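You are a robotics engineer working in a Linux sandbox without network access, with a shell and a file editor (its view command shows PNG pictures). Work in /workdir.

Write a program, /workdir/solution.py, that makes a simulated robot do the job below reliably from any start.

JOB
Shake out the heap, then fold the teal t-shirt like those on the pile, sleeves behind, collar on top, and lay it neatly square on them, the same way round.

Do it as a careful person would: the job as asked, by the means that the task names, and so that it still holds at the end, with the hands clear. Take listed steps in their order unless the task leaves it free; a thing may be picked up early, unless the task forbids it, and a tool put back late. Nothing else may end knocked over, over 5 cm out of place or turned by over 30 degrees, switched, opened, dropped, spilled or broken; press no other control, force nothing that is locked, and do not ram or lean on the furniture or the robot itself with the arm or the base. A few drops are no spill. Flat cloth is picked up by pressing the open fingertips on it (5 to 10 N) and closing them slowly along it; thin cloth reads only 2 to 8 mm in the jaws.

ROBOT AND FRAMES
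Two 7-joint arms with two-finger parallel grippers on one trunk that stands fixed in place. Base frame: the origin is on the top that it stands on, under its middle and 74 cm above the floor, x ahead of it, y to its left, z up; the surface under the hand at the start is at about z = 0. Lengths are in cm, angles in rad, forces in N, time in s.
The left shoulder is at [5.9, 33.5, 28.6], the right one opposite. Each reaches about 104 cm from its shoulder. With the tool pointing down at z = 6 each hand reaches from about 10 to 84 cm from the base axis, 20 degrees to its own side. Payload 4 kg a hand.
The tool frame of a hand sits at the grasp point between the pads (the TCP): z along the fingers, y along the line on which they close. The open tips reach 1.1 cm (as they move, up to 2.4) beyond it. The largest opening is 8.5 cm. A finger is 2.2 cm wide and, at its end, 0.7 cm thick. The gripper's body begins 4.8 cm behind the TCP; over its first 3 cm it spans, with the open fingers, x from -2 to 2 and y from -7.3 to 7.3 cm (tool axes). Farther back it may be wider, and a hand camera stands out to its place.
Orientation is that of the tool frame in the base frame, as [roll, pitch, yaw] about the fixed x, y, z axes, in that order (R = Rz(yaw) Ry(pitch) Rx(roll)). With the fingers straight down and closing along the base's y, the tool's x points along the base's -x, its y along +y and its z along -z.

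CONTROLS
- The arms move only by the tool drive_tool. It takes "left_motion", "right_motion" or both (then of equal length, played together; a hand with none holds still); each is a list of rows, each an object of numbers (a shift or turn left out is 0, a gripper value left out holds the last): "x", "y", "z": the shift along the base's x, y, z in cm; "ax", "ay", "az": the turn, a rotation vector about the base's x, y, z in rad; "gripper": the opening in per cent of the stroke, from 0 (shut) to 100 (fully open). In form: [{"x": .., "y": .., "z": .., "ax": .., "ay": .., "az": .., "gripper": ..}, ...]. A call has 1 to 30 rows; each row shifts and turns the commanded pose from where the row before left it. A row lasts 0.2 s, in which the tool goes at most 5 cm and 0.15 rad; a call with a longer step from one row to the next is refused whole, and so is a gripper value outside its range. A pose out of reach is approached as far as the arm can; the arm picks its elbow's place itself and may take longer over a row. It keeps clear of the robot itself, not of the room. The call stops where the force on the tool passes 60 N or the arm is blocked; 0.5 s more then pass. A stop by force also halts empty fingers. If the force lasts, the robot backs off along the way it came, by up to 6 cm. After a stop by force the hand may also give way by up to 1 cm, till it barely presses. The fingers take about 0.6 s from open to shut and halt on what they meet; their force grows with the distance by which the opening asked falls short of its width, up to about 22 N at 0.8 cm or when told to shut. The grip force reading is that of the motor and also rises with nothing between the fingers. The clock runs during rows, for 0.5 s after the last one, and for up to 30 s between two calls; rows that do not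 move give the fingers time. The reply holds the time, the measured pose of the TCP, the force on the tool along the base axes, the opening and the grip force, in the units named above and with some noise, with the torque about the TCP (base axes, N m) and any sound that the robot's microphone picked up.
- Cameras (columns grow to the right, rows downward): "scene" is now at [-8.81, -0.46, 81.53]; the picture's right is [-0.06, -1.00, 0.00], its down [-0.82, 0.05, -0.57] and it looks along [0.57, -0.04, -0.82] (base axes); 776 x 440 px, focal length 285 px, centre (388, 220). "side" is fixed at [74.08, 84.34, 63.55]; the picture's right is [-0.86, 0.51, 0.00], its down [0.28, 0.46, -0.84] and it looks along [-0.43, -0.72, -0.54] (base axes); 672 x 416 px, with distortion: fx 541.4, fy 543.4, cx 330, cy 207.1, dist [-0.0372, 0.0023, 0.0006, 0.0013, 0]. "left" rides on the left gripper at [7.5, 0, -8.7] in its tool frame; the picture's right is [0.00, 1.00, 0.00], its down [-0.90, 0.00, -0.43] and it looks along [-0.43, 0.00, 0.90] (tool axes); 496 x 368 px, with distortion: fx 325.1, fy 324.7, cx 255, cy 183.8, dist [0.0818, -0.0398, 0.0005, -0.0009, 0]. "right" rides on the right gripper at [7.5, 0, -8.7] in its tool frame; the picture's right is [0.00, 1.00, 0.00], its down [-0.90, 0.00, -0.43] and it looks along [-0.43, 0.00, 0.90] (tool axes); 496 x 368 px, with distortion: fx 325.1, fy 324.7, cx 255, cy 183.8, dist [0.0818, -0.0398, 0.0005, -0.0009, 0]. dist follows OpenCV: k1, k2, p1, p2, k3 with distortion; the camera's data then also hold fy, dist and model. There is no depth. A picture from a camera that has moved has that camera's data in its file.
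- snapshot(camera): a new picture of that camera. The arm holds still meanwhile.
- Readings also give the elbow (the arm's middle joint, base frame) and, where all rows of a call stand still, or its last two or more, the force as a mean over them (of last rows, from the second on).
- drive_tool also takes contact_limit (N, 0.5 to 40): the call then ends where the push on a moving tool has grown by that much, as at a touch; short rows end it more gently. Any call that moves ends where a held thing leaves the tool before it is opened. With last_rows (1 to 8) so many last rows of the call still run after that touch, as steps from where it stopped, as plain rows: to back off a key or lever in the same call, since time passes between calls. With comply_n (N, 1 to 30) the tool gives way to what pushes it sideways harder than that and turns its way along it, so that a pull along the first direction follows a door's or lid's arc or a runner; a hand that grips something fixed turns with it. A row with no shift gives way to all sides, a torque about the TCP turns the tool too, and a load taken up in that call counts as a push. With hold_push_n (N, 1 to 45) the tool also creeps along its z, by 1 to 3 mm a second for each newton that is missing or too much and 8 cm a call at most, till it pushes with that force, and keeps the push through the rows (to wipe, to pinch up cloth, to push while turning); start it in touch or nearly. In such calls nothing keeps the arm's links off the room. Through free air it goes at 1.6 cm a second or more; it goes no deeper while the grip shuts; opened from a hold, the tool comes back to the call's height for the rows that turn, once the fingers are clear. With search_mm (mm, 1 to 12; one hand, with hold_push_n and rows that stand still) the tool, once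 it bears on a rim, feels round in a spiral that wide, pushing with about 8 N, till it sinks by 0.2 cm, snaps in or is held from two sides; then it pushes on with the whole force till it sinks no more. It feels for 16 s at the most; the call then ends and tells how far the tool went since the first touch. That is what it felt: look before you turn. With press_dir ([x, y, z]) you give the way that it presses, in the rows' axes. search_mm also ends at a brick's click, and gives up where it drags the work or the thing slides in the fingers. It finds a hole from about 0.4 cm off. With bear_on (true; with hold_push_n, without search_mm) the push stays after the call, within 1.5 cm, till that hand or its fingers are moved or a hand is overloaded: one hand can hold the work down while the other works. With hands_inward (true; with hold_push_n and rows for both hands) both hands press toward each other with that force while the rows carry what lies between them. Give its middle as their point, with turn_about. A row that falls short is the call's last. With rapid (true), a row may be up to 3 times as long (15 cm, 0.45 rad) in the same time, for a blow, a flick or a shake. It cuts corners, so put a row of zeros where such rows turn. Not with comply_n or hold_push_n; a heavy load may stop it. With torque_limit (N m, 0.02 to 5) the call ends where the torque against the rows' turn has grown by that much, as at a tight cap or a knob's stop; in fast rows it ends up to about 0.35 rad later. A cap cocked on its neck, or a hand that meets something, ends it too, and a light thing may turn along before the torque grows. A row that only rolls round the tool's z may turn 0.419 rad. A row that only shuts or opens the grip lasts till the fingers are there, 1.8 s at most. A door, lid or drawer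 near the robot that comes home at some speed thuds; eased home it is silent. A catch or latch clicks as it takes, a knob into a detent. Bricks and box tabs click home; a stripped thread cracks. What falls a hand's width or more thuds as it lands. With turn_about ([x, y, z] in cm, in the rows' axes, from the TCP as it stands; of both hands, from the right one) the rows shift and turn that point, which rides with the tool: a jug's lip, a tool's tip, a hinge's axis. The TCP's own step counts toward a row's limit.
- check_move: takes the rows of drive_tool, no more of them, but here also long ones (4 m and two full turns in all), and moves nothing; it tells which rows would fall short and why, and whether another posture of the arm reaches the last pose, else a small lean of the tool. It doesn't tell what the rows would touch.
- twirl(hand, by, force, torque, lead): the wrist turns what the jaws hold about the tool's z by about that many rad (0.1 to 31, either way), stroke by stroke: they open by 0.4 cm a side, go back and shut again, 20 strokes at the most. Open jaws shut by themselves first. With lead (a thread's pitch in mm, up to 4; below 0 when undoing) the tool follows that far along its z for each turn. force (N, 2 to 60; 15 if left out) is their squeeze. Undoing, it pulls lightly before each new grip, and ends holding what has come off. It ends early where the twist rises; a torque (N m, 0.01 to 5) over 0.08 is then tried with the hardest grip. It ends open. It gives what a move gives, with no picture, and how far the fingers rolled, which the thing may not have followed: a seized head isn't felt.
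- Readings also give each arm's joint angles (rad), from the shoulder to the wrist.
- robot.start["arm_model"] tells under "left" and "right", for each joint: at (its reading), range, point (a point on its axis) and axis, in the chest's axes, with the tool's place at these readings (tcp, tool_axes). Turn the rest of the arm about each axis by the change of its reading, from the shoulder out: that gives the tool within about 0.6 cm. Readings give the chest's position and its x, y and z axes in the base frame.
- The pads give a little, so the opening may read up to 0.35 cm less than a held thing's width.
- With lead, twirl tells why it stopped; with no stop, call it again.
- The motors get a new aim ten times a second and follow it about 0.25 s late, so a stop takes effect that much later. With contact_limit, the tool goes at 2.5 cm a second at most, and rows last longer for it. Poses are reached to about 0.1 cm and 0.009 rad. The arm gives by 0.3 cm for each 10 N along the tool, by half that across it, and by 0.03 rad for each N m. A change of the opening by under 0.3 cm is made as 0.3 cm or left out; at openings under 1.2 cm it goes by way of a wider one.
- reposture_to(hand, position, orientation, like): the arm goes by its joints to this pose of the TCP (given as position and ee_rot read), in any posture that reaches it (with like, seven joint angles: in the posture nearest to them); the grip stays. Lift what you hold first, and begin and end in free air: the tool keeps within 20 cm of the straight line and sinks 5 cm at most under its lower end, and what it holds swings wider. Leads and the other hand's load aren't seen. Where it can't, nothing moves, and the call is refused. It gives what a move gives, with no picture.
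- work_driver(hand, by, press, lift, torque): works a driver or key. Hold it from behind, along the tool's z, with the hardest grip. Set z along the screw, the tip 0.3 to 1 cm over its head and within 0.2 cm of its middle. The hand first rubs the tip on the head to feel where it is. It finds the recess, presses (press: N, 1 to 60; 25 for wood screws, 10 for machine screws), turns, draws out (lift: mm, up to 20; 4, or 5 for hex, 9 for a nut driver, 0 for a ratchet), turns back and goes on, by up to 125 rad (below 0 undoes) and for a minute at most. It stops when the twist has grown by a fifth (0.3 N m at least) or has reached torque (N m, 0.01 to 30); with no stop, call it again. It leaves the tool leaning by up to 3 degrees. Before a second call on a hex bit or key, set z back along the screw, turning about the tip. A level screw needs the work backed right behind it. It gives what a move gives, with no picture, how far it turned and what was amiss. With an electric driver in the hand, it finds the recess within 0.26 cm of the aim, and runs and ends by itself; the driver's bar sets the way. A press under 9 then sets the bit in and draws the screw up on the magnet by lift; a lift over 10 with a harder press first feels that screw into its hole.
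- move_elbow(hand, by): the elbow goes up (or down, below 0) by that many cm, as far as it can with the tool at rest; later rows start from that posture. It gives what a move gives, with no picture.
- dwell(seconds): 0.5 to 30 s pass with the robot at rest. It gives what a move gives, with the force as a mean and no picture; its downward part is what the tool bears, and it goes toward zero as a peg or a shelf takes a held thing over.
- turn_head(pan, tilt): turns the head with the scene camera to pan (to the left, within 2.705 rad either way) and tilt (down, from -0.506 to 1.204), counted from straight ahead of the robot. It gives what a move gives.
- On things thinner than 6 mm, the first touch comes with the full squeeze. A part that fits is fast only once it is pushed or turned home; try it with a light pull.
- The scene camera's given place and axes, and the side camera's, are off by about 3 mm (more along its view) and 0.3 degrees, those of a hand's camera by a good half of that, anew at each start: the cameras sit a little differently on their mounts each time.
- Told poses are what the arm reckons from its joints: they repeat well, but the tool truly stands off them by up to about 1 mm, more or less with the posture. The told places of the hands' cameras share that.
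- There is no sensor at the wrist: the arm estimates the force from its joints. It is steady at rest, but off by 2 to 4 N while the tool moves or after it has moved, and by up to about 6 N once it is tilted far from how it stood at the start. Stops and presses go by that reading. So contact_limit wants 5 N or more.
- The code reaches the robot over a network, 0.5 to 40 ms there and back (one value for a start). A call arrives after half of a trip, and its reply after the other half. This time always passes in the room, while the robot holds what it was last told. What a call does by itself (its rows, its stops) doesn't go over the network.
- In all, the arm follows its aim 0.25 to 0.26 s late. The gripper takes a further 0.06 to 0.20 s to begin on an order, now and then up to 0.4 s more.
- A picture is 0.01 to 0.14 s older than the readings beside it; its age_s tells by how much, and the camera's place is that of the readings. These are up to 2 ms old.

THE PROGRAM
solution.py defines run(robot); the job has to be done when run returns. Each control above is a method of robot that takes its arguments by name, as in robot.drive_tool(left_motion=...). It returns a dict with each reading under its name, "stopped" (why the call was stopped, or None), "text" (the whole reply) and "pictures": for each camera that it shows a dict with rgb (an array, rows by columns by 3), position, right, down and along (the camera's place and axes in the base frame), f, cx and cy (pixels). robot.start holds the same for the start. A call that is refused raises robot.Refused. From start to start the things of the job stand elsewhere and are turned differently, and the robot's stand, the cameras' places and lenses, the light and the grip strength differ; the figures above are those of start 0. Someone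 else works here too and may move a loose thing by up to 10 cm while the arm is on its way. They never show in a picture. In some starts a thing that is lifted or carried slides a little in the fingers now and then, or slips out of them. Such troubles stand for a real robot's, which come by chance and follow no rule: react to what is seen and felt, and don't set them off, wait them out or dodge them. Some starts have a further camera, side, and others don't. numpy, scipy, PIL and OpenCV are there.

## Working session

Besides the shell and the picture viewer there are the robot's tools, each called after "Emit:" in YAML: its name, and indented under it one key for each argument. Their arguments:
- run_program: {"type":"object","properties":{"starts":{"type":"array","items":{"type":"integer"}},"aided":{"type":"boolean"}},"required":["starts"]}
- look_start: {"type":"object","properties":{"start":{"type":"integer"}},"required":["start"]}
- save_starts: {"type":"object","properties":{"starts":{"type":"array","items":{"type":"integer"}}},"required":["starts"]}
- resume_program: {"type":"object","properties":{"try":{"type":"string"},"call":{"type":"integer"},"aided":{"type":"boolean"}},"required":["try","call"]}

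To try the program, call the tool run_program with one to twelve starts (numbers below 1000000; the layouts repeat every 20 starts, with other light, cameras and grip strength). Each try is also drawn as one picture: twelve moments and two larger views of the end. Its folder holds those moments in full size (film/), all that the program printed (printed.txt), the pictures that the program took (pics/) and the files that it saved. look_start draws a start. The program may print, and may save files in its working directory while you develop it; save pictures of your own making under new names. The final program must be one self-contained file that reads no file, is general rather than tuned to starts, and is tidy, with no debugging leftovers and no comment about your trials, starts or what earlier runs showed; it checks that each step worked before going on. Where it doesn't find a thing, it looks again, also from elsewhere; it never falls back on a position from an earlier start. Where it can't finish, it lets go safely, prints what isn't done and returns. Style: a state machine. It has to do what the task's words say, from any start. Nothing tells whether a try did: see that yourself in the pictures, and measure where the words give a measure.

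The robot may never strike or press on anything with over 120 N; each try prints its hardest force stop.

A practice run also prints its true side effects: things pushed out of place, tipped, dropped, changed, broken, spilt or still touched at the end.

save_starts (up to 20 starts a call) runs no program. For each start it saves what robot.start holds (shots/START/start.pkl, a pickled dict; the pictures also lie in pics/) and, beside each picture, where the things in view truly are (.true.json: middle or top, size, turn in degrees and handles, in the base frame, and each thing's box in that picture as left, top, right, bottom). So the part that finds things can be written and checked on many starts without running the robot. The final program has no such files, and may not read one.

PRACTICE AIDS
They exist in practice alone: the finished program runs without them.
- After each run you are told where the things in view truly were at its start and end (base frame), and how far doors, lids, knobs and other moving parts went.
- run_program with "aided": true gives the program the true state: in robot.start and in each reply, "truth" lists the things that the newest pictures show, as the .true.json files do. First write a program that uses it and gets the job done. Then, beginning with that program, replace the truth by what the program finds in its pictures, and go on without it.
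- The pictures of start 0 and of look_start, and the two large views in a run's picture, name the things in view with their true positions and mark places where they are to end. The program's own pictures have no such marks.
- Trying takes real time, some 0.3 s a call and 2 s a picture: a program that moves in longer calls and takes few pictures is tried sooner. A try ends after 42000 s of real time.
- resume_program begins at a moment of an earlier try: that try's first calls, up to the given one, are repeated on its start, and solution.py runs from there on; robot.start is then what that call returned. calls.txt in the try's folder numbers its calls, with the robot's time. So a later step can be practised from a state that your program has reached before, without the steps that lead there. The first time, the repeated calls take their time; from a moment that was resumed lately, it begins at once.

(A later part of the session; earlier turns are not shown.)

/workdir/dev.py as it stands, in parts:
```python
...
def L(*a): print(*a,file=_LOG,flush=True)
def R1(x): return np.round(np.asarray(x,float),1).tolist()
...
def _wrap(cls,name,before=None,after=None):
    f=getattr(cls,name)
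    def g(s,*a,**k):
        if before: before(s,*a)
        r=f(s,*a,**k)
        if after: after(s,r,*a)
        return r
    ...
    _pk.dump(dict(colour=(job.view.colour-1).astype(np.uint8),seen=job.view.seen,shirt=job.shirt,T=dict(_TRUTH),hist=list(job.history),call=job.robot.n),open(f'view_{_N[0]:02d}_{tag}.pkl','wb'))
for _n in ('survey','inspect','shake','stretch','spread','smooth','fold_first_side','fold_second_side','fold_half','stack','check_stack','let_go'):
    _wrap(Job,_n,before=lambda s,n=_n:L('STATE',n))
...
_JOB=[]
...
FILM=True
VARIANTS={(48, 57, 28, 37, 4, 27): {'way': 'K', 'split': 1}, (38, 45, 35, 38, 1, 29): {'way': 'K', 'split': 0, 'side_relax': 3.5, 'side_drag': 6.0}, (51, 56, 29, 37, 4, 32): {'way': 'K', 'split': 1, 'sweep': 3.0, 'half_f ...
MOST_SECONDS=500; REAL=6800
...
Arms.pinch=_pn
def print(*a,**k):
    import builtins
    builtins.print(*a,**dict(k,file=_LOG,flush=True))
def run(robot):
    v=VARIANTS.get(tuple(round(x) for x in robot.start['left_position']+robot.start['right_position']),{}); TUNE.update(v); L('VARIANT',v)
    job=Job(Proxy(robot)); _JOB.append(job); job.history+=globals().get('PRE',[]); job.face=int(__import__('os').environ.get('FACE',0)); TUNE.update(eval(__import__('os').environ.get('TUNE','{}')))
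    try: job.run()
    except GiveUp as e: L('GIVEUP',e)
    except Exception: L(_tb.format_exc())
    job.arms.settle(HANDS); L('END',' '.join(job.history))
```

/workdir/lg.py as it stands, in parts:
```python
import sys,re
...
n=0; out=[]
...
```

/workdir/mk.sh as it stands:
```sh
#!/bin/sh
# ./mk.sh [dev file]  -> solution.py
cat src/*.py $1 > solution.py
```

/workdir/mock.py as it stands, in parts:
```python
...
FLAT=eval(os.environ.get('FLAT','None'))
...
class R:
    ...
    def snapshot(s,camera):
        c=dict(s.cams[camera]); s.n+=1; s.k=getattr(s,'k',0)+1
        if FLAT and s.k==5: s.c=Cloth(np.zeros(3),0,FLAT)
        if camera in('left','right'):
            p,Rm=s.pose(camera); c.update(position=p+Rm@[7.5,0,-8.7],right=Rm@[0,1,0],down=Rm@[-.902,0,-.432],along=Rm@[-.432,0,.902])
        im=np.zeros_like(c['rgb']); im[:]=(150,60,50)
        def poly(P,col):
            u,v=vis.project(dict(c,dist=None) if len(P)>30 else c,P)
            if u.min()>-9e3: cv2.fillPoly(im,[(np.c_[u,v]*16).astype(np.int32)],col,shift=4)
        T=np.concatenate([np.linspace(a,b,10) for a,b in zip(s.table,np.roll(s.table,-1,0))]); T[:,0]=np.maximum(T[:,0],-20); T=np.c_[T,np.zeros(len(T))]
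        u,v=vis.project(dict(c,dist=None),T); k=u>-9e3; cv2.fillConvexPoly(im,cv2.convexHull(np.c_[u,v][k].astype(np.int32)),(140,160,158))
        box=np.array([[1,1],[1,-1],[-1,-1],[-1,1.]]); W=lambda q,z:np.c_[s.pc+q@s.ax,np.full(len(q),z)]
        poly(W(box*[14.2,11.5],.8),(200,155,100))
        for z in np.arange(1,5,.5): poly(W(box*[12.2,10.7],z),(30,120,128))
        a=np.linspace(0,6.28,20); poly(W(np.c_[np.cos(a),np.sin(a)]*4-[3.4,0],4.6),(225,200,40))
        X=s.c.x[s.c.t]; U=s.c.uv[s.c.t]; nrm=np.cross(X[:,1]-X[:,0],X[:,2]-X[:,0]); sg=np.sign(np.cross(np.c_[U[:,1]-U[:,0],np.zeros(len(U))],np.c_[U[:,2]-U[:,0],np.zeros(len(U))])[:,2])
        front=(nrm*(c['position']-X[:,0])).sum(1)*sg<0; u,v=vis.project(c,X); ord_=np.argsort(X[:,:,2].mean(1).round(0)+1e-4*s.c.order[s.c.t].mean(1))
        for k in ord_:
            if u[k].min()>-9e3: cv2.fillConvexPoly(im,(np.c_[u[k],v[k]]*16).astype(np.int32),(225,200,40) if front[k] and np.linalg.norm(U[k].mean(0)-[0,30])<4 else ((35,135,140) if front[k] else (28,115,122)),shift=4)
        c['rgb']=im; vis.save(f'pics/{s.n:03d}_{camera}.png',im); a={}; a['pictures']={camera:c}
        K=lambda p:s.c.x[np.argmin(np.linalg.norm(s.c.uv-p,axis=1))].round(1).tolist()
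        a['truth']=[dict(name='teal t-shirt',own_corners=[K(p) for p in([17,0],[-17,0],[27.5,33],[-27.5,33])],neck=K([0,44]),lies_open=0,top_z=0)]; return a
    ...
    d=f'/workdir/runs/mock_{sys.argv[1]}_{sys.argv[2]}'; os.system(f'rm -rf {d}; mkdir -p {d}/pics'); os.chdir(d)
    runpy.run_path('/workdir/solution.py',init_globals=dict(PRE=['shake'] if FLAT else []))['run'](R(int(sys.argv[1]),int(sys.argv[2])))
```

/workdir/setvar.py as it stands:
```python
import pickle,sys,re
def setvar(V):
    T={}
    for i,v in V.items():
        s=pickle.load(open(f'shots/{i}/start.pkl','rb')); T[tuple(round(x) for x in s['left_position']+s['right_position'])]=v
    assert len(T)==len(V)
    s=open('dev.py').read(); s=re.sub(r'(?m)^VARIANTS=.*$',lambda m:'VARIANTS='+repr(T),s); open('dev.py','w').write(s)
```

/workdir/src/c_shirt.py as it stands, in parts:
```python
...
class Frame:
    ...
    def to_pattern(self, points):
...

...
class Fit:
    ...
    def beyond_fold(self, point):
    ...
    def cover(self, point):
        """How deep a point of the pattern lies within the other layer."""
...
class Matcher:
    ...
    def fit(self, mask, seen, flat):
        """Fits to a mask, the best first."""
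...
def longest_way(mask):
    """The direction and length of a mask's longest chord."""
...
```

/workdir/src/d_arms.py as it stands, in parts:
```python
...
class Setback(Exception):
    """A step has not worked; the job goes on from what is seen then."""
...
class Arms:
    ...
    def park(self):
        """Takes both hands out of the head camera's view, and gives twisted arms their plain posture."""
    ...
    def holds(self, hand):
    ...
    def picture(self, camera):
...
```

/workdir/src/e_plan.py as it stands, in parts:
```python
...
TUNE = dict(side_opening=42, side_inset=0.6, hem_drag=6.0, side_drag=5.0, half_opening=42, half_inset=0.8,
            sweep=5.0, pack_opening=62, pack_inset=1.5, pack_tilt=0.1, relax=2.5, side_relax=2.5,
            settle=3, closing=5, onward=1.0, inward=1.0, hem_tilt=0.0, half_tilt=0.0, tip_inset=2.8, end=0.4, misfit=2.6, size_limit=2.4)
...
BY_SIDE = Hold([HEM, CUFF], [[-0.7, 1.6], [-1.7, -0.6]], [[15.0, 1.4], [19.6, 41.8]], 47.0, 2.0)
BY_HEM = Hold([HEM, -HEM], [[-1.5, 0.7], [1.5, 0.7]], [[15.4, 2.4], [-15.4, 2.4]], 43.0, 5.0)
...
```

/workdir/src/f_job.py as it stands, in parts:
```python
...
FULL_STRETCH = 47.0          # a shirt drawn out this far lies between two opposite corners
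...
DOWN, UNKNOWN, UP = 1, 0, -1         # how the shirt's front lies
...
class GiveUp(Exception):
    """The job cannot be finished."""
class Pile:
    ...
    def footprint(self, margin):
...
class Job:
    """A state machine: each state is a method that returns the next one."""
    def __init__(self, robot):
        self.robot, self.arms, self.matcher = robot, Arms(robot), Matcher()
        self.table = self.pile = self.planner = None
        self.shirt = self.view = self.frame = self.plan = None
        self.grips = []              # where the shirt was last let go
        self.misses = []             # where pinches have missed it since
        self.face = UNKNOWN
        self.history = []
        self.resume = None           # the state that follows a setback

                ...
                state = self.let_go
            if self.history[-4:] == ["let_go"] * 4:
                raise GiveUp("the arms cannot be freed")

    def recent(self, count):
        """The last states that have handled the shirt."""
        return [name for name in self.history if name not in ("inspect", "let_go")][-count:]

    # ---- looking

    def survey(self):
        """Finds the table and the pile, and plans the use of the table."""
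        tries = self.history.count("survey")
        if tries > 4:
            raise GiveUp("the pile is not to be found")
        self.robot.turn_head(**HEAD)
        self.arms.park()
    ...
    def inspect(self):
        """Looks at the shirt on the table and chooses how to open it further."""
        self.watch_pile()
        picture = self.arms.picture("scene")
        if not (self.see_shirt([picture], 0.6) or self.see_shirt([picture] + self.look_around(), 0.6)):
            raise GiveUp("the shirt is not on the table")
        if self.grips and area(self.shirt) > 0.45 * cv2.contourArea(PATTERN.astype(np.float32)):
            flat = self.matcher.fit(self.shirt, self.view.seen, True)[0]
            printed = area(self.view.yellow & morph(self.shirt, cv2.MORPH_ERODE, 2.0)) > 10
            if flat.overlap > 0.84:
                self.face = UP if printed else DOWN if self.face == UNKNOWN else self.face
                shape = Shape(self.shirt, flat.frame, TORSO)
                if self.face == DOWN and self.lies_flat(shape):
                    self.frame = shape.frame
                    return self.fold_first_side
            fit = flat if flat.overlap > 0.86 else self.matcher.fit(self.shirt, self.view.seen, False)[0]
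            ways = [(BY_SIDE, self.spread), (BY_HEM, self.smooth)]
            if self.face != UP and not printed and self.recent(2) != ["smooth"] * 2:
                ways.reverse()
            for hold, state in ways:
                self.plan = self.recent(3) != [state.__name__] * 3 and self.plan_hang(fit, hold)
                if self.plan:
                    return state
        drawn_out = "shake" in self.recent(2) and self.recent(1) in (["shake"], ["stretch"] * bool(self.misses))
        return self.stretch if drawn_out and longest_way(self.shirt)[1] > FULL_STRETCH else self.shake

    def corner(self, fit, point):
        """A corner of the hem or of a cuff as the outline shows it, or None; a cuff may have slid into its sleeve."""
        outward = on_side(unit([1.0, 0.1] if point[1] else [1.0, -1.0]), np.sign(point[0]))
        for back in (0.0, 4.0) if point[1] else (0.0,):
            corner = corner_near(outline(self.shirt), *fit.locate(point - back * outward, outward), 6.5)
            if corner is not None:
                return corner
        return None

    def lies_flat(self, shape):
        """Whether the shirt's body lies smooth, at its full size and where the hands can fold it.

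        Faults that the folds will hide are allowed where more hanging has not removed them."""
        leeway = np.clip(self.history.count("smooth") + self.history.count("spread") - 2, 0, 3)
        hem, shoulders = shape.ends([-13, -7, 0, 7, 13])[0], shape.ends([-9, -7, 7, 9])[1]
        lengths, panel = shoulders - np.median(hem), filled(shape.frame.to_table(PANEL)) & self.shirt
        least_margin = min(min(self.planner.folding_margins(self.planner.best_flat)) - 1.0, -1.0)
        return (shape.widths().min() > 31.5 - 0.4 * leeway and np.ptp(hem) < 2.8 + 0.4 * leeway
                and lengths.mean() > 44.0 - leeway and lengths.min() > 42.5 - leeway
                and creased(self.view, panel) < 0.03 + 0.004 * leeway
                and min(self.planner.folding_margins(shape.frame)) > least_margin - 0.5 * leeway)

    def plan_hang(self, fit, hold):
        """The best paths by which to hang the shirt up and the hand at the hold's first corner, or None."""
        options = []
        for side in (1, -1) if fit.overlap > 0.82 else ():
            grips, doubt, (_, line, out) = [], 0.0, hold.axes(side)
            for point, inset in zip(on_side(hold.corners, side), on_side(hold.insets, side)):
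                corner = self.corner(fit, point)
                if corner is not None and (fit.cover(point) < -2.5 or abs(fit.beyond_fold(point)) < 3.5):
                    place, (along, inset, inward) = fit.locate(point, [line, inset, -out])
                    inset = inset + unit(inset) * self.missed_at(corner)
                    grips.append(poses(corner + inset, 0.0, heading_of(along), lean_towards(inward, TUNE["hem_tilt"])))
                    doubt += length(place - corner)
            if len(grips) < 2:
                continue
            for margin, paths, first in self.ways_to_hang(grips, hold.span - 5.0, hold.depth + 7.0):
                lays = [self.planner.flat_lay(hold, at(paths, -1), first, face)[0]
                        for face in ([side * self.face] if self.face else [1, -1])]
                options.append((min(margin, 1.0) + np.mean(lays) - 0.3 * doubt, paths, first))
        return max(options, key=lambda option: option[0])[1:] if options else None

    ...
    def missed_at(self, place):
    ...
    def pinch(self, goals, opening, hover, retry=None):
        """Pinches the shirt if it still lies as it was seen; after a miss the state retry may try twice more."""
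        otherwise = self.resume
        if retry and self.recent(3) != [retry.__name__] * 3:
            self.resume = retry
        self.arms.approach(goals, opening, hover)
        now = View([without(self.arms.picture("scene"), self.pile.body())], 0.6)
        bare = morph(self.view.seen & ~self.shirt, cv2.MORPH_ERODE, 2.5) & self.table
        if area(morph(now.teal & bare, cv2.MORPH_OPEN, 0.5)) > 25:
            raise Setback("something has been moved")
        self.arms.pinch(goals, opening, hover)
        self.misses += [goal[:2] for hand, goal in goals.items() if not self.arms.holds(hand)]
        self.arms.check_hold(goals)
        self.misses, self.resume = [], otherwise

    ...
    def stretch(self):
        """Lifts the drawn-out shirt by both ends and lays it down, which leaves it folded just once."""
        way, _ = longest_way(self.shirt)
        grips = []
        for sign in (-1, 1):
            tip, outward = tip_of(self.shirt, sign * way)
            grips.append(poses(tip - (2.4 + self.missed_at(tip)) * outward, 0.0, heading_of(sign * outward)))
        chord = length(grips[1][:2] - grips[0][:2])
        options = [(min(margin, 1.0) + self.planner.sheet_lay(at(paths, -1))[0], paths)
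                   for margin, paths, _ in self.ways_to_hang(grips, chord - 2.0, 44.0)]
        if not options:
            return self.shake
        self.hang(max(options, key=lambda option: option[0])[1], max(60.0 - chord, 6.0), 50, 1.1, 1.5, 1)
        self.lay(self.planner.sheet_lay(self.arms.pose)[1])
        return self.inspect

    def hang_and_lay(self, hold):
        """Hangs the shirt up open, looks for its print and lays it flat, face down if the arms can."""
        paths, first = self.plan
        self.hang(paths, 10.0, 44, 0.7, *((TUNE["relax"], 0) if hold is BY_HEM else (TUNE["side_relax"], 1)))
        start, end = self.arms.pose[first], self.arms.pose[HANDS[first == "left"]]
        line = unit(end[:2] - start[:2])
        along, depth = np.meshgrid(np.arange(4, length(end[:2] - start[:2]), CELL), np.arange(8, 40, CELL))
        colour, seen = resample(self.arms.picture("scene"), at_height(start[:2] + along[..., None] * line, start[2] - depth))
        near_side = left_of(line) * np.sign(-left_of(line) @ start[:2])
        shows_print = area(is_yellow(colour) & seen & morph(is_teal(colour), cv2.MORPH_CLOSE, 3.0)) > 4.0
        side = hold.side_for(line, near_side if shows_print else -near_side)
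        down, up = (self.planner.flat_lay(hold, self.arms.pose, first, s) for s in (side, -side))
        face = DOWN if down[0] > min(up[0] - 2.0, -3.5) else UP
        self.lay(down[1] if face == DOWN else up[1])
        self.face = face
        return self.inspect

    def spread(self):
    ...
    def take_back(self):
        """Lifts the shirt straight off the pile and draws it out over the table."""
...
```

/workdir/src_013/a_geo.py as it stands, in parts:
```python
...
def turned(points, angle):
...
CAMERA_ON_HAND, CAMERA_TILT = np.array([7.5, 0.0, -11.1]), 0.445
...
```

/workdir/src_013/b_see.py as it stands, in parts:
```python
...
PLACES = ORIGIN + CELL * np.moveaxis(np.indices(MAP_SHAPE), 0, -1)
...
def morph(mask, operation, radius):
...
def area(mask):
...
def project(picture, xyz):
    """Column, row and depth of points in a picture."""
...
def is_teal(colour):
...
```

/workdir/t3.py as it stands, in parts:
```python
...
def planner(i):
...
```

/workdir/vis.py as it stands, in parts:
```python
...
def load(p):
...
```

```bash
cd /workdir && python - <<'E'
p='src/f_job.py'; s=open(p).read()
def rep(a,b,cnt=1):
    global s
    assert s.count(a)>=1,a
    s=s.replace(a,b,cnt)
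def between(a,b,new):
    global s
    i=s.index(a); j=s.index(b,i); s=s[:i]+new+s[j:]
between("    def recent(","    # ---- looking","")
rep('''        self.history = []
''','''        self.history = []            # the states so far
        self.holds = []              # the holds by which the shirt has been laid flat
''')
between("            ways = [(BY_SIDE","    def corner(",'''            ways = [(BY_SIDE, self.spread), (BY_HEM, self.smooth)]
            if self.face != UP and not printed and self.holds[-2:] != [BY_HEM] * 2:
                ways.reverse()
            for hold, state in ways:
                self.plan = self.plan_hang(fit, hold)
                if self.plan and (self.holds[-3:] != [hold] * 3 or len(self.grips) == 1):
                    return state
        if len(self.grips) == 1 and len(self.misses) < 3 and longest_way(self.shirt)[1] > FULL_STRETCH:
            return self.stretch
        return self.shake

''')
rep('''np.clip(self.history.count("smooth") + self.history.count("spread") - 2, 0, 3)''','np.clip(len(self.holds) - 2, 0, 3)')
rep('''                if corner is not None and (fit.cover(point) < -2.5 or abs(fit.beyond_fold(point)) < 3.5):''',
'''                bare = fit.cover(point) < -2.5 or abs(fit.beyond_fold(point)) < 3.5
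                if corner is not None and bare and self.missed_at(corner) < 3:''')
rep('''        if retry and self.recent(3) != [retry.__name__] * 3:''','''        if retry and self.history[-5::2] != [retry.__name__] * 3:''')
rep('''        bare = morph(self.view.seen & ~self.shirt, cv2.MORPH_ERODE, 2.5) & self.table
        if area(morph(now.teal & bare, cv2.MORPH_OPEN, 0.5)) > 25:
            raise Setback("something has been moved")''','''        bare = morph(self.view.seen & ~self.view.teal & ~self.shirt, cv2.MORPH_ERODE, 2.5)
        if area(morph(now.teal & bare & self.table & (self.planner.off_pile > 8), cv2.MORPH_OPEN, 0.5)) > 25:
            raise Setback("the shirt has been moved")''')
rep('''        self.face = face
        return self.inspect''','''        self.face = face
        self.holds.append(hold)
        return self.inspect''')
rep('''        if not options:
            return self.shake
''','''        if not options:
            return self.shake
''')
open(p,'w').write(s)

p='dev.py'; s=open(p).read()
between("VARIANTS=","def print(",'''VARIANTS={}
REAL=9000
_ins=Job.inspect
def inspect(s):
    r=_ins(s)
    if _t.time()-_T0>REAL and r.__name__!='fold_first_side': raise GiveUp('real time')
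    return r
Job.inspect=inspect
def _mis(s,r,o): L('  misfit',R1(r),'edges',R1(np.abs(turned(o.footprint(0.0)-s.middle,-s.collar))-s.size/2),'emblem',R1(turned(o.emblem-s.emblem,-s.collar)),'T',{k:_TRUTH.get(k) for k in('centre','corners','top_z')})
_wrap(Pile,'misfit',after=_mis)
_wrap(Planner,'stacking',after=lambda s,r,f,fold,end:L('  stacking',R1(r[0]),'fold',R1(fold),'end',R1(end),'fill',R1(100*area(_JOB[0].shirt)/np.diff(np.percentile(f.to_pattern(PLACES[_JOB[0].shirt]),[.5,99.5],axis=0),axis=0).prod()),'size',R1(np.diff(np.percentile(f.to_pattern(PLACES[_JOB[0].shirt]),[.5,99.5],axis=0),axis=0)[0])))
''')
rep("'check_stack','let_go')","'check_stack','take_back','let_go')")
rep("job.history+=globals().get('PRE',[]);","job.grips=globals().get('PRE',[]);")
open(p,'w').write(s)
p='mock.py'; s=open(p).read()
rep("PRE=['shake'] if FLAT else []","PRE=[np.zeros(2)]*2 if FLAT else []")
open(p,'w').write(s)
E
./mk.sh dev.py; nproc; (FLAT="[39,1,128]" FACE=1 timeout 550 python mock.py 3 1 > /tmp/m1.txt 2>&1 &  timeout 550 python mock.py 0 2 > /tmp/m2.txt 2>&1 & wait); tail -3 /tmp/m1.txt /tmp/m2.txt; python lg.py mock_3_1 | cut -c1-600;  python lg.py mock_0_2 | cut -c1-300
```

```text
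2
VARIANT {}
0 SURVEY | pile [29.0, 39.9] collar -48.0 [24.9, 22.0] top 4.6 emblem [-3.3, 0.1]
7 INSPECT | shirt area 1703 long 55.4 | fits ['c0.08 o0.99 e0', 'c5.11 o0.78 e56'] [38.9, 0.8] 128.3 | flat? True w 33.9 hem 0.2 [44.7, 45.4, 45.2, 44.7] cr 0.0 m [8.2, 3.0, 0.8, 1.3, 12.2]
10 FOLD_FIRST_SIDE | shirt area 1697 long 55.0 | sides [17.0, 17.0, 17.1, 17.0, 21.7, 27.1, 21.4] [-17.2, -17.1, -17.1, -17.0, -21.3, -26.7, -21.6] ends [[0.1, 0.1, -0.0, -0.0, 0.1], [44.7, 45.7, 44.1, 45.2, 44.8]] frame [39.0, 0.9] 128.2 | ease 11.9
Cloth has caught on a finger.
Cloth has caught on a finger.
Cloth has caught on a finger.
28 FOLD_SECOND_SIDE | shirt area 1259 long 50.9 | sides [10.8, 11.4, 11.5, 11.6, 11.4, 11.5, 11.3] [-15.5, -15.3, -15.1, -15.0, -18.7, -23.4, -20.1] ends [[0.3, 0.4, -0.1, -0.2, -0.2], [44.0, 44.7, 44.2, 43.7, 44.7]] frame [38.0, 0.1] 131.0 | ease 3.5
Cloth has caught on a finger.
Cloth has caught on a finger.
Cloth has caught on a finger.
46 FOLD_HALF | shirt area 980 long 48.5 | sides [10.3, 11.3, 11.5, 11.5, 11.1, 11.2, 11.0] [-10.7, -11.3, -11.2, -11.3, -11.3, -11.1, -10.8] ends [[0.2, 0.1, 0.0, -0.2, -0.1], [43.5, 44.5, 43.5, 43.8, 44.6]] frame [38.0, 0.1] 130.6 | ease 4.7
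Cloth has caught on a finger.
60 STACK | shirt area 559 long 33.6 | sides [0.0, 0.0, 0.0, 10.5, 11.1, 11.0, 11.1] [0.0, 0.0, 0.0, -11.9, -11.0, -11.8, -10.6] ends [[18.7, 18.6, 18.5, 18.5, 18.8], [42.9, 44.0, 43.2, 43.6, 44.3]] frame [37.8, -0.1] 129.6 | stacking 1.2 fold [18.6, 18.6] end 21.3 fill 98.6 size [22.5, 25.2] | ease 1.4
Cloth has caught on a finger.
82 CHECK_STACK
check_stack: the pile is not where it seemed to be
86 LET_GO
86 TAKE_BACK
99 INSPECT | shirt area 288 long 32.5
102 SHAKE
Cloth has caught on a finger.
115 INSPECT | shirt area 524 long 50.8
118 STRETCH | hang ease 4.2 | STOP 125 contact | lay 0.0 [33.0, 13.0] 135.0
137 INSPECT | shirt area 1176 long 53.3 | fits ['c7.12 o0.70 e6', 'c7.31 o0.68 e43'] [42.6, 5.4] 134.8 | fits ['c0.45 o0.95 e6', 'c2.45 o0.84 e33', 'c3.00 o0.80 e43', 'c3.09 o0.80 e45'] [41.0, 6.7] 133.5
140 SMOOTH | hang ease 5.1 | STOP 147 contact | first l side 1 -1.8 | first l side -1 -6.5 | lay -1.8 [41.0, 1.0] 135.0
160 INSPECT | shirt area 1494 long 53.6 | fits ['c2.26 o0.89 e12', 'c4.28 o0.80 e44'] [40.3, 2.0] 136.1 | flat? False w 32.7 hem 0.9 [43.6, 44.5, 43.1, 41.3] cr 0.0 m [5.6, 5.9, -0.6, 1.3, 12.1]
163 SMOOTH | hang ease 5.1 | STOP 170 contact | first l side 1 -1.8 | first l side -1 -7.9 | lay -1.8 [41.0, 1.0] 135.0
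Cloth has caught on a finger.
Cloth has caught on a finger.
Cloth has caught on a finger.
190 INSPECT | shirt area 1509 long 53.7 | fits ['c2.36 o0.89 e11', 'c4.53 o0.79 e45'] [39.6, 2.8] 132.8 | flat? False w 33.9 hem 0.4 [44.8, 45.3, 40.4, 39.6] cr 0.0 m [5.5, 4.3, -1.2, 1.3, 12.4]
193 SPREAD | hang ease 4.3 | STOP 200 contact | first r side -1 0.8 | first r side 1 -4.1 | lay 0.8 [39.0, 3.0] 130.0
213 INSPECT | shirt area 1595 long 55.3 | fits ['c0.59 o0.95 e8', 'c5.45 o0.76 e44'] [37.7, 6.2] 129.9 | flat? False w 34.0 hem 0.5 [44.2, 44.8, 39.9, 39.9] cr 0.0 m [2.7, 0.9, -2.8, 1.3, 12.7]
216 SMOOTH | hang ease 5.3 | STOP 223 contact | first l side 1 -1.8 | first l side -1 -7.5 | lay -1.8 [41.0, 1.0] 135.0
Cloth has caught on a finger.
Cloth has caught on a finger.
Cloth has caught on a finger.
243 INSPECT | shirt area 1565 long 53.8 | fits ['c1.74 o0.91 e12', 'c4.12 o0.81 e47'] [38.8, 3.5] 135.4 | flat? False w 33.8 hem 0.3 [44.6, 45.3, 42.7, 42.8] cr 0.0 m [4.5, 3.6, -2.3, 1.3, 12.5]
246 SMOOTH | hang ease 5.3 | STOP 253 contact | first l side 1 -1.8 | first l side -1 -7.9 | lay -1.8 [41.0, 1.0] 135.0
Cloth has caught on a finger.
Cloth has caught on a finger.
Cloth has caught on a finger.
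273 INSPECT | shirt area 1591 long 53.8 | fits ['c1.35 o0.93 e12', 'c4.34 o0.81 e46'] [39.1, 3.2] 134.6 | flat? True w 33.8 hem 0.4 [44.5, 45.1, 43.4, 43.1] cr 0.0 m [4.8, 3.8, -1.8, 1.3, 12.5]
276 FOLD_FIRST_SIDE | shirt area 1576 long 53.8 | sides [17.1, 17.1, 17.0, 17.0, 17.1, 20.6, 21.2] [-17.0, -17.1, -17.1, -17.0, -17.2, -20.1, -21.5] ends [[-0.3, -0.2, -0.4, -0.1, -0.3], [44.3, 45.2, 43.8, 44.8, 43.0]] frame [39.1, 3.2] 134.5 | ease 7.4
Cloth has caught on a finger.
Cloth has caught on a finger.
Cloth has caught on a finger.
294 FOLD_SECOND_SIDE | shirt area 1268 long 50.4 | sides [11.1, 11.4, 11.5, 11.7, 11.8, 11.4, 11.1] [-16.8, -16.7, -16.6, -16.6, -16.3, -19.2, -20.8] ends [[-0.1, 0.0, -0.2, -0.3, -0.3], [43.9, 45.1, 43.8, 44.3, 42.5]] frame [38.8, 2.8] 135.7 | ease 3.9
Cloth has caught on a finger.
308 FOLD_HALF | shirt area 966 long 48.8 | sides [10.7, 11.0, 11.0, 11.4, 11.1, 11.0, 10.2] [-11.2, -11.0, -11.1, -10.9, -11.0, -10.8, -10.9] ends [[0.2, 0.0, -0.0, -0.1, -0.3], [44.2, 44.9, 43.6, 44.7, 42.7]] frame [38.8, 2.8] 135.5 | ease 4.5
Cloth has caught on a finger.
322 STACK | shirt area 524 long 32.0 | sides [0.0, 0.0, 0.0, 12.0, 11.8, 11.1, 10.5] [0.0, 0.0, 0.0, 1.9, -11.9, -11.3, -10.6] ends [[20.8, 20.8, 20.5, 20.2, 19.6], [44.1, 44.9, 43.3, 44.1, 42.3]] frame [39.0, 3.1] 138.0
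stack: the shirt is not folded square
326 LET_GO
326 INSPECT | shirt area 542 long 33.0
329 SHAKE
340 INSPECT | shirt area 381 long 47.8
343 STRETCH | hang ease 4.1 | STOP 350 contact | lay 0.0 [33.0, 13.0] 135.0
362 INSPECT | shirt area 733 long 46.7
365 SHAKE
376 INSPECT | shirt area 295 long 33.7
379 SHAKE
390 INSPECT | shirt area 250 long 31.5
393 SHAKE
404 INSPECT | shirt area 538 long 49.5
407 STRETCH | hang ease 4.1 | STOP 414 contact | lay -0.0 [33.0, 13.0] 135.0
426 INSPECT | shirt area 1000 long 49.0 | fits ['c9.36 o0.61 e40', 'c10.36 o0.58 e37'] [42.1, 7.1] -90.7 | fits ['c1.42 o0.86 e16', 'c1.47 o0.86 e14', 'c1.51 o0.85 e17', 'c2.08 o0.82 e37'] [37.4, 8.8] 3.5
429 SPREAD | hang ease 3.8 | STOP 436 contact | first l side -1 -0.3 | first l side 1 0.9 | lay -0.3 [41.0, 1.0] 210.0
449 INSPECT | shirt area 1585 long 53.7 | fits ['c1.10 o0.92 e6', 'c4.04 o0.81 e52'] [38.6, 2.9] -160.4 | flat? True w 33.1 hem 1.2 [40.5, 41.9, 45.3, 44.6] cr 0.0 m [2.1, 4.2, 1.6, 5.4, 3.2]
452 FOLD_FIRST_SIDE | shirt area 1588 long 53.0 | sides [15.4, 16.7, 16.9, 17.1, 21.9, 27.4, 21.6] [-15.7, -16.6, -16.9, -17.0, -21.0, -24.2, -16.3] ends [[0.6, 0.4, 0.2, 0.0, -0.0], [41.5, 43.3, 43.7, 45.3, 44.6]] frame [38.8, 2.4] 200.5 | ease -3.0
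Cloth has caught on a finger.
Cloth has caught on a finger.
Cloth has caught on a finger.
470 FOLD_SECOND_SIDE | shirt area 1206 long 49.5 | sides [11.2, 11.6, 11.6, 11.3, 11.3, 11.3, 11.6] [-14.5, -16.6, -16.4, -16.0, -15.4, -21.7, -17.3] ends [[1.0, 0.7, 0.2, -0.4, -0.8], [40.7, 42.0, 43.3, 43.6, 44.2]] frame [39.2, 1.3] 204.6 | ease 8.2
Cloth has caught on a finger.
484 FOLD_HALF | shirt area 961 long 47.0 | sides [11.3, 11.4, 11.5, 11.0, 11.5, 11.0, 11.4] [-8.5, -11.4, -11.9, -11.7, -11.3, -11.3, -10.7] ends [[2.7, 0.6, 0.0, -0.5, -0.7], [39.5, 41.7, 43.0, 43.5, 44.4]] frame [39.2, 1.3] 204.2 | ease 4.7
495 STACK | shirt area 608 long 35.7 | shirt area 607 long 35.6 | sides [0.0, 0.0, 0.0, -5.7, 13.2, 12.2, 11.6] [0.0, 0.0, 0.0, -11.0, -12.2, -13.3, -11.2] ends [[19.8, 20.2, 21.1, 21.4, 21.9], [43.0, 45.3, 47.1, 48.2, 48.8]] frame [43.7, 1.3] 197.8 | stacking 0.7 fold [21.6, 19.9] end 22.5 fill 88.3 size [24.9, 27.6] | ease 1.1
Cloth has caught on a finger.
519 CHECK_STACK | pile [28.5, 40.5] collar -139.5 [24.8, 26.1] top 5.2 emblem [-2.0, -1.8]
523 INSPECT | emblem off [1.6, 0.7] | pile [28.5, 40.6] collar -138.0 [24.7, 26.1] top 5.2 emblem [-2.0, -1.7]
GIVEUP the shirt is not on the table
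END survey inspect fold_first_side fold_second_side fold_half stack check_stack let_go take_back inspect shake inspect stretch inspect smooth inspect smooth inspect spread inspect smooth inspect smooth inspect fold_first_side fold_second_side fold_half stack let_go inspect shake inspect stretch inspect shake inspect shake inspect shake inspect stretch inspect spread inspect fold_first_side fold_second_side fold_half stack check_stack inspect
VARIANT {}
0 SURVEY | pile [29.4, 42.4] collar -49.5 [24.8, 21.9] top 4.6 emblem [-3.3, -0.3]
7 INSPECT | shirt area 332 long 23.5
10 SHAKE
21 INSPECT | shirt area 576 long 50.7
24 STRETCH | hang ease 4.2 | STOP 31 contact | lay 0.1 [33.0, 13.0] 135.0
43 INSPECT | shirt area 721 long 46.7
46 SHAKE
57 INSPECT | shirt area 570 long 52.9
60 STRETCH | hang ease 4.2 | STOP 67 contact | lay 0.1 [33.0, 13.0] 135.0
79 INSPECT | shirt area 1008 long 49.6 | fits ['c9.59 o0.61 e31', 'c9.92 o0.60 e43'] [39.4, 5.5] -1.7 | fits ['c1.16 o0.88 e16', 'c1.18 o0.88 e16', 'c1.21 o0.87 e17', 'c1.79 o0.83 e35'] [37.5, 7.8] 2.8
82 SPREAD | hang ease 3.7 | STOP 89 contact | first l side -1 -0.2 | first l side 1 1.1 | lay -0.2 [39.0, 5.0] 210.0
102 INSPECT | shirt area 1562 long 51.7 | fits ['c1.04 o0.93 e8', 'c4.03 o0.81 e48'] [38.0, 6.1] -160.9 | flat? False w 31.2 hem 3.0 [42.5, 43.4, 43.2, 42.5] cr 0.0 m [-0.9, 7.2, 0.0, 6.4, 3.2]
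105 SMOOTH | hang ease 5.3 | STOP 112 contact | first r side -1 -1.3 | first r side 1 -7.4 | lay -1.3 [41.0, 3.0] 130.0
Cloth has caught on a finger.
Cloth has caught on a finger.
Cloth has caught on a finger.
132 INSPECT | shirt area 1507 long 51.2 | fits ['c1.91 o0.90 e10', 'c4.74 o0.79 e42'] [41.7, 2.1] 126.2 | flat? False w 32.1 hem 0.7 [43.5, 44.1, 44.0, 43.4] cr 0.0 m [8.4, 5.4, -0.8, 1.3, 12.5]
135 SMOOTH | hang ease 3.6 | STOP 142 contact | first l side 1 -1.2 | first l side -1 -7.4 | lay -1.2 [41.0, 3.0] 130.0
Cloth has caught on a finger.
Cloth has caught on a finger.
Cloth has caught on a finger.
162 INSPECT | shirt area 1519 long 52.4 | fits ['c1.90 o0.90 e15', 'c4.69 o0.80 e44'] [41.2, 2.5] 129.8 | flat? False w 31.0 hem 0.9 [44.4, 45.0, 44.8, 44.2] cr 0.0 m [7.7, 5.2, 1.1, 1.3, 12.7]
165 SPREAD | hang ease 4.3 | STOP 172 contact | first r side -1 1.0 | first r side 1 -4.0 | lay 1.0 [39.0, 5.0] 130.0
185 INSPECT | shirt area 1500 long 52.4 | fits ['c2.01 o0.88 e7', 'c4.40 o0.79 e51'] [38.4, 5.2] 122.4 | flat? False w 33.2 hem 1.0 [39.3, 40.1, 41.7, 41.5] cr 0.0 m [7.0, 1.8, -0.2, 1.3, 11.8]
188 SMOOTH | hang ease 5.3 | STOP 195 contact | first l side 1 -1.2 | first l side -1 -7.3 | lay -1.2 [41.0, 3.0] 130.0
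Cloth has caught on a finger.
Cloth has caught on a finger.
Cloth has caught on a finger.
215 INSPECT | shirt area 1470 long 51.5 | fits ['c2.53 o0.87 e13', 'c4.10 o0.81 e42'] [40.4, 2.8] 132.7 | flat? True w 33.4 hem 1.1 [42.2, 42.9, 42.0, 42.1] cr 0.0 m [7.8, 4.6, 1.5, 1.3, 12.6]
218 FOLD_FIRST_SIDE | shirt area 1457 long 51.1 | sides [16.2, 17.0, 16.8, 16.7, 16.5, 19.0, 20.8] [-15.4, -17.0, -16.9, -16.6, -16.4, -19.4, -19.4] ends [[1.2, 1.3, 1.4, 1.5, 1.7], [43.2, 44.1, 42.9, 44.0, 44.0]] frame [40.5, 3.0] 131.0 | ease 8.5
Cloth has caught on a finger.
Cloth has caught on a finger.
Cloth has caught on a finger.
236 FOLD_SECOND_SIDE | shirt area 1172 long 47.6 | sides [11.3, 11.5, 11.3, 11.3, 11.5, 11.6, 11.2] [-14.8, -16.2, -16.2, -16.1, -15.9, -18.7, -19.1] ends [[1.3, 1.3, 1.4, 1.4, 1.2], [43.2, 43.9, 43.0, 41.7, 42.1]] frame [40.3, 2.7] 131.8 | ease 6.1
Cloth has caught on a finger.
Cloth has caught on a finger.
Cloth has caught on a finger.
254 FOLD_HALF | shirt area 935 long 46.4 | sides [10.7, 10.7, 11.1, 11.7, 11.7, 11.8, 10.9] [-11.4, -10.7, -11.1, -11.3, -11.6, -11.7, -11.3] ends [[1.6, 1.3, 1.5, 1.2, 1.3], [43.5, 44.3, 42.9, 41.0, 42.3]] frame [40.0, 2.5] 129.6 | ease 4.1
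265 STACK | shirt area 595 long 34.1 | shirt area 595 long 34.0 | sides [0.0, 0.0, 0.0, 0.0, 12.6, 12.2, 11.8] [0.0, 0.0, 0.0, 0.0, -12.6, -12.3, -11.6] ends [[22.1, 22.0, 22.0, 21.3, 20.8], [46.8, 47.8, 46.3, 45.6, 44.6]] frame [42.6, -0.2] 130.2 | stacking 1.2 fold [20.9, 22.1] end 21.5 fill 93.6 
Cloth has caught on a finger.
289 CHECK_STACK | pile [30.4, 42.4] collar -53.0 [25.5, 24.4] top 5.2 emblem [-1.7, -0.9]
293 INSPECT | emblem off [1.2, -1.6] | pile [30.5, 42.6] collar -51.0 [25.2, 24.2] top 5.1 emblem [-1.5, -1.0]
GIVEUP the shirt is not on the table
END survey inspect shake inspect stretch inspect shake inspect stretch inspect spread inspect smooth inspect smooth inspect spread inspect smooth inspect fold_first_side fold_second_side fold_half stack check_stack inspecttail: option used in invalid context -- 3
```

```bash
cd /workdir && cat > t16.py <<'E'
from t3 import *
import glob,pickle
n=0; C=[]
for f in sorted(glob.glob('runs/013_start*/snap_*_[lr]*.pkl')):
    a=pickle.load(open(f,'rb')); h,p=next(iter(a['pictures'].items()))
    A=np.array([-0.9*np.array(p['down'])-0.43*np.array(p['along']),p['right'],-0.43*np.array(p['down'])+0.9*np.array(p['along'])]).T
    tip=p['position']-A@CAMERA_ON_HAND
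    spots=np.array(list(itertools.product([0.5,0.9],[-4.4,4.4],[-3.6,-3.0,-2.4])))
    c,r,_=project(p,tip+spots@A.T); col=cv2.blur(p['rgb'],(3,3))[r.astype(int),c.astype(int)].astype(float)
    C.append(np.count_nonzero(is_teal(col)&(col[:,1]>40)))
    if n<1 and 'start11/snap_094' in f:
        im=p['rgb'].copy(); [cv2.circle(im,(int(x),int(y)),2,(255,0,0),-1) for x,y in zip(c,r)]; cv2.imwrite('v/a.png',im[...,::-1])
print(len(C),np.bincount(C))
E
python t16.py; python - <<'E'
s=open('/workdir/mock.py').read()
s=s.replace("        c['rgb']=im; vis","        if camera in('left','right'): im[235:,:135]=20; im[235:,375:]=20\n        c['rgb']=im; vis")
open('/workdir/mock.py','w').write(s)
E
ls shots
```

```text
184 [184]
0
1
10
11
12
13
14
15
16
17
18
19
2
3
4
5
6
7
8
9
```

```bash
cd /workdir && python - <<'E'
from setvar import setvar
s=open('dev.py').read()
if 'test_back' not in s:
    s=s.replace("def _mis(",'''_chk=Job.check_stack
def check_stack(s):
    r=_chk(s)
    if TUNE.get('test_back'): s.arms.picture('scene'); s.take_back(); s.arms.park(); s.arms.picture('scene')
    if r is None: s.arms.picture('scene')
    return r
Job.check_stack=check_stack
def _mis(''')
    open('dev.py','w').write(s)
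T=dict(hem_tilt=0.06,half_tilt=0.06); C=dict(onward=0.0,closing=8,settle=4)
setvar({6:{},14:{},2:dict(test_back=1),8:{},13:T,15:T,3:T,17:dict(T,test_back=1),16:C,18:C,19:dict(T,**C),4:dict(T,**C)})
E
./mk.sh dev.py; FLAT="[39,1,128]" FACE=1 TUNE="dict(test_back=1,misfit=9)" timeout 200 python mock.py 13 1 2>&1 | tail -n 3; python lg.py mock_13_1 | cut -c1-200 | head -20; rm -rf src_015; cp -r src src_015
```

```text
IK short 481 right [ 27.4 -24.2   3.4] 0.03 [ 0.37  0.49 -0.02  2.53  0.09  0.1  -0.02]
IK short 484 right [ 27.4 -24.2   3.4] 0.03 [ 0.37  0.49 -0.02  2.53  0.09  0.1  -0.02]
VARIANT {'hem_tilt': 0.06, 'half_tilt': 0.06}
0 SURVEY | pile [35.5, 36.5] collar -51.0 [24.8, 21.9] top 4.6 emblem [-3.3, -0.0]
7 INSPECT | shirt area 1650 long 55.1 | fits ['c0.07 o0.99 e0', 'c4.49 o0.80 e56'] [39.0, 0.9] 128.2 | flat? False w 33.9 hem 0.2 [44.7, 45.5, 44.8, 39.1] cr 0.0 m [1.9, 3.0, -2.7, 1.3, 12.6]
10 SMOOTH | hang ease -0.3 | STOP 17 contact | first r side -1 -3.3 | first r side 1 -6.5 | lay -3.3 [33.0, -5.0] 130.0
30 INSPECT | shirt area 1481 long 52.5 | fits ['c2.27 o0.88 e11', 'c3.95 o0.81 e45'] [33.0, -3.7] 128.1 | flat? False w 34.0 hem 0.2 [40.7, 42.1, 44.8, 44.2] cr 0.0 m [2.3, -0.1, 0.9, 1.2, 12.5]
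33 SMOOTH | hang ease 3.5 | STOP 40 contact | first l side 1 -3.2 | first l side -1 -8.3 | lay -3.2 [33.0, -5.0] 130.0
53 INSPECT | shirt area 1448 long 52.2 | fits ['c2.93 o0.87 e15', 'c3.77 o0.82 e46'] [31.3, -3.0] 129.7 | flat? True w 33.9 hem 0.3 [44.5, 45.4, 44.4, 43.4] cr 0.0 m [-0.4, -0.6, 1.8, 1.2, 12.7]
56 FOLD_FIRST_SIDE | shirt area 1476 long 54.0 | sides [17.0, 17.1, 16.9, 17.0, 16.8, 15.5, 12.1] [-17.1, -17.0, -16.9, -17.1, -17.0, -19.3, -21.5] ends [[0.0, -0.1, -0.2, -0.2, -0.2], [44.6, 45.4, 43
67 FOLD_SECOND_SIDE | shirt area 1268 long 50.2 | sides [11.3, 11.3, 11.6, 11.5, 11.3, 11.5, 11.4] [-16.1, -16.3, -16.6, -16.9, -17.2, -20.5, -20.8] ends [[-0.4, -0.3, -0.1, 0.2, 0.3], [44.2, 44.8, 43
78 FOLD_HALF | shirt area 966 long 48.3 | sides [11.3, 11.2, 11.3, 11.1, 10.9, 11.0, 11.1] [-11.0, -11.0, -11.2, -11.1, -11.1, -11.0, -11.0] ends [[-0.4, -0.3, 0.0, 0.3, 0.5], [44.3, 44.2, 43.5, 44.4,
89 STACK | shirt area 538 long 33.1 | sides [0.0, 0.0, 0.0, 13.1, 11.8, 11.0, 11.0] [0.0, 0.0, 0.0, -12.8, -11.7, -11.5, -11.0] ends [[19.2, 19.9, 20.2, 20.0, 19.5], [43.8, 43.4, 43.3, 44.0, 41.7]] fr
108 CHECK_STACK
check_stack: the pile is not where it seemed to be
112 LET_GO
112 TAKE_BACK
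125 INSPECT | shirt area 272 long 28.5
128 SHAKE
139 INSPECT | shirt area 392 long 39.9
142 SHAKE
153 INSPECT | shirt area 556 long 52.5
```

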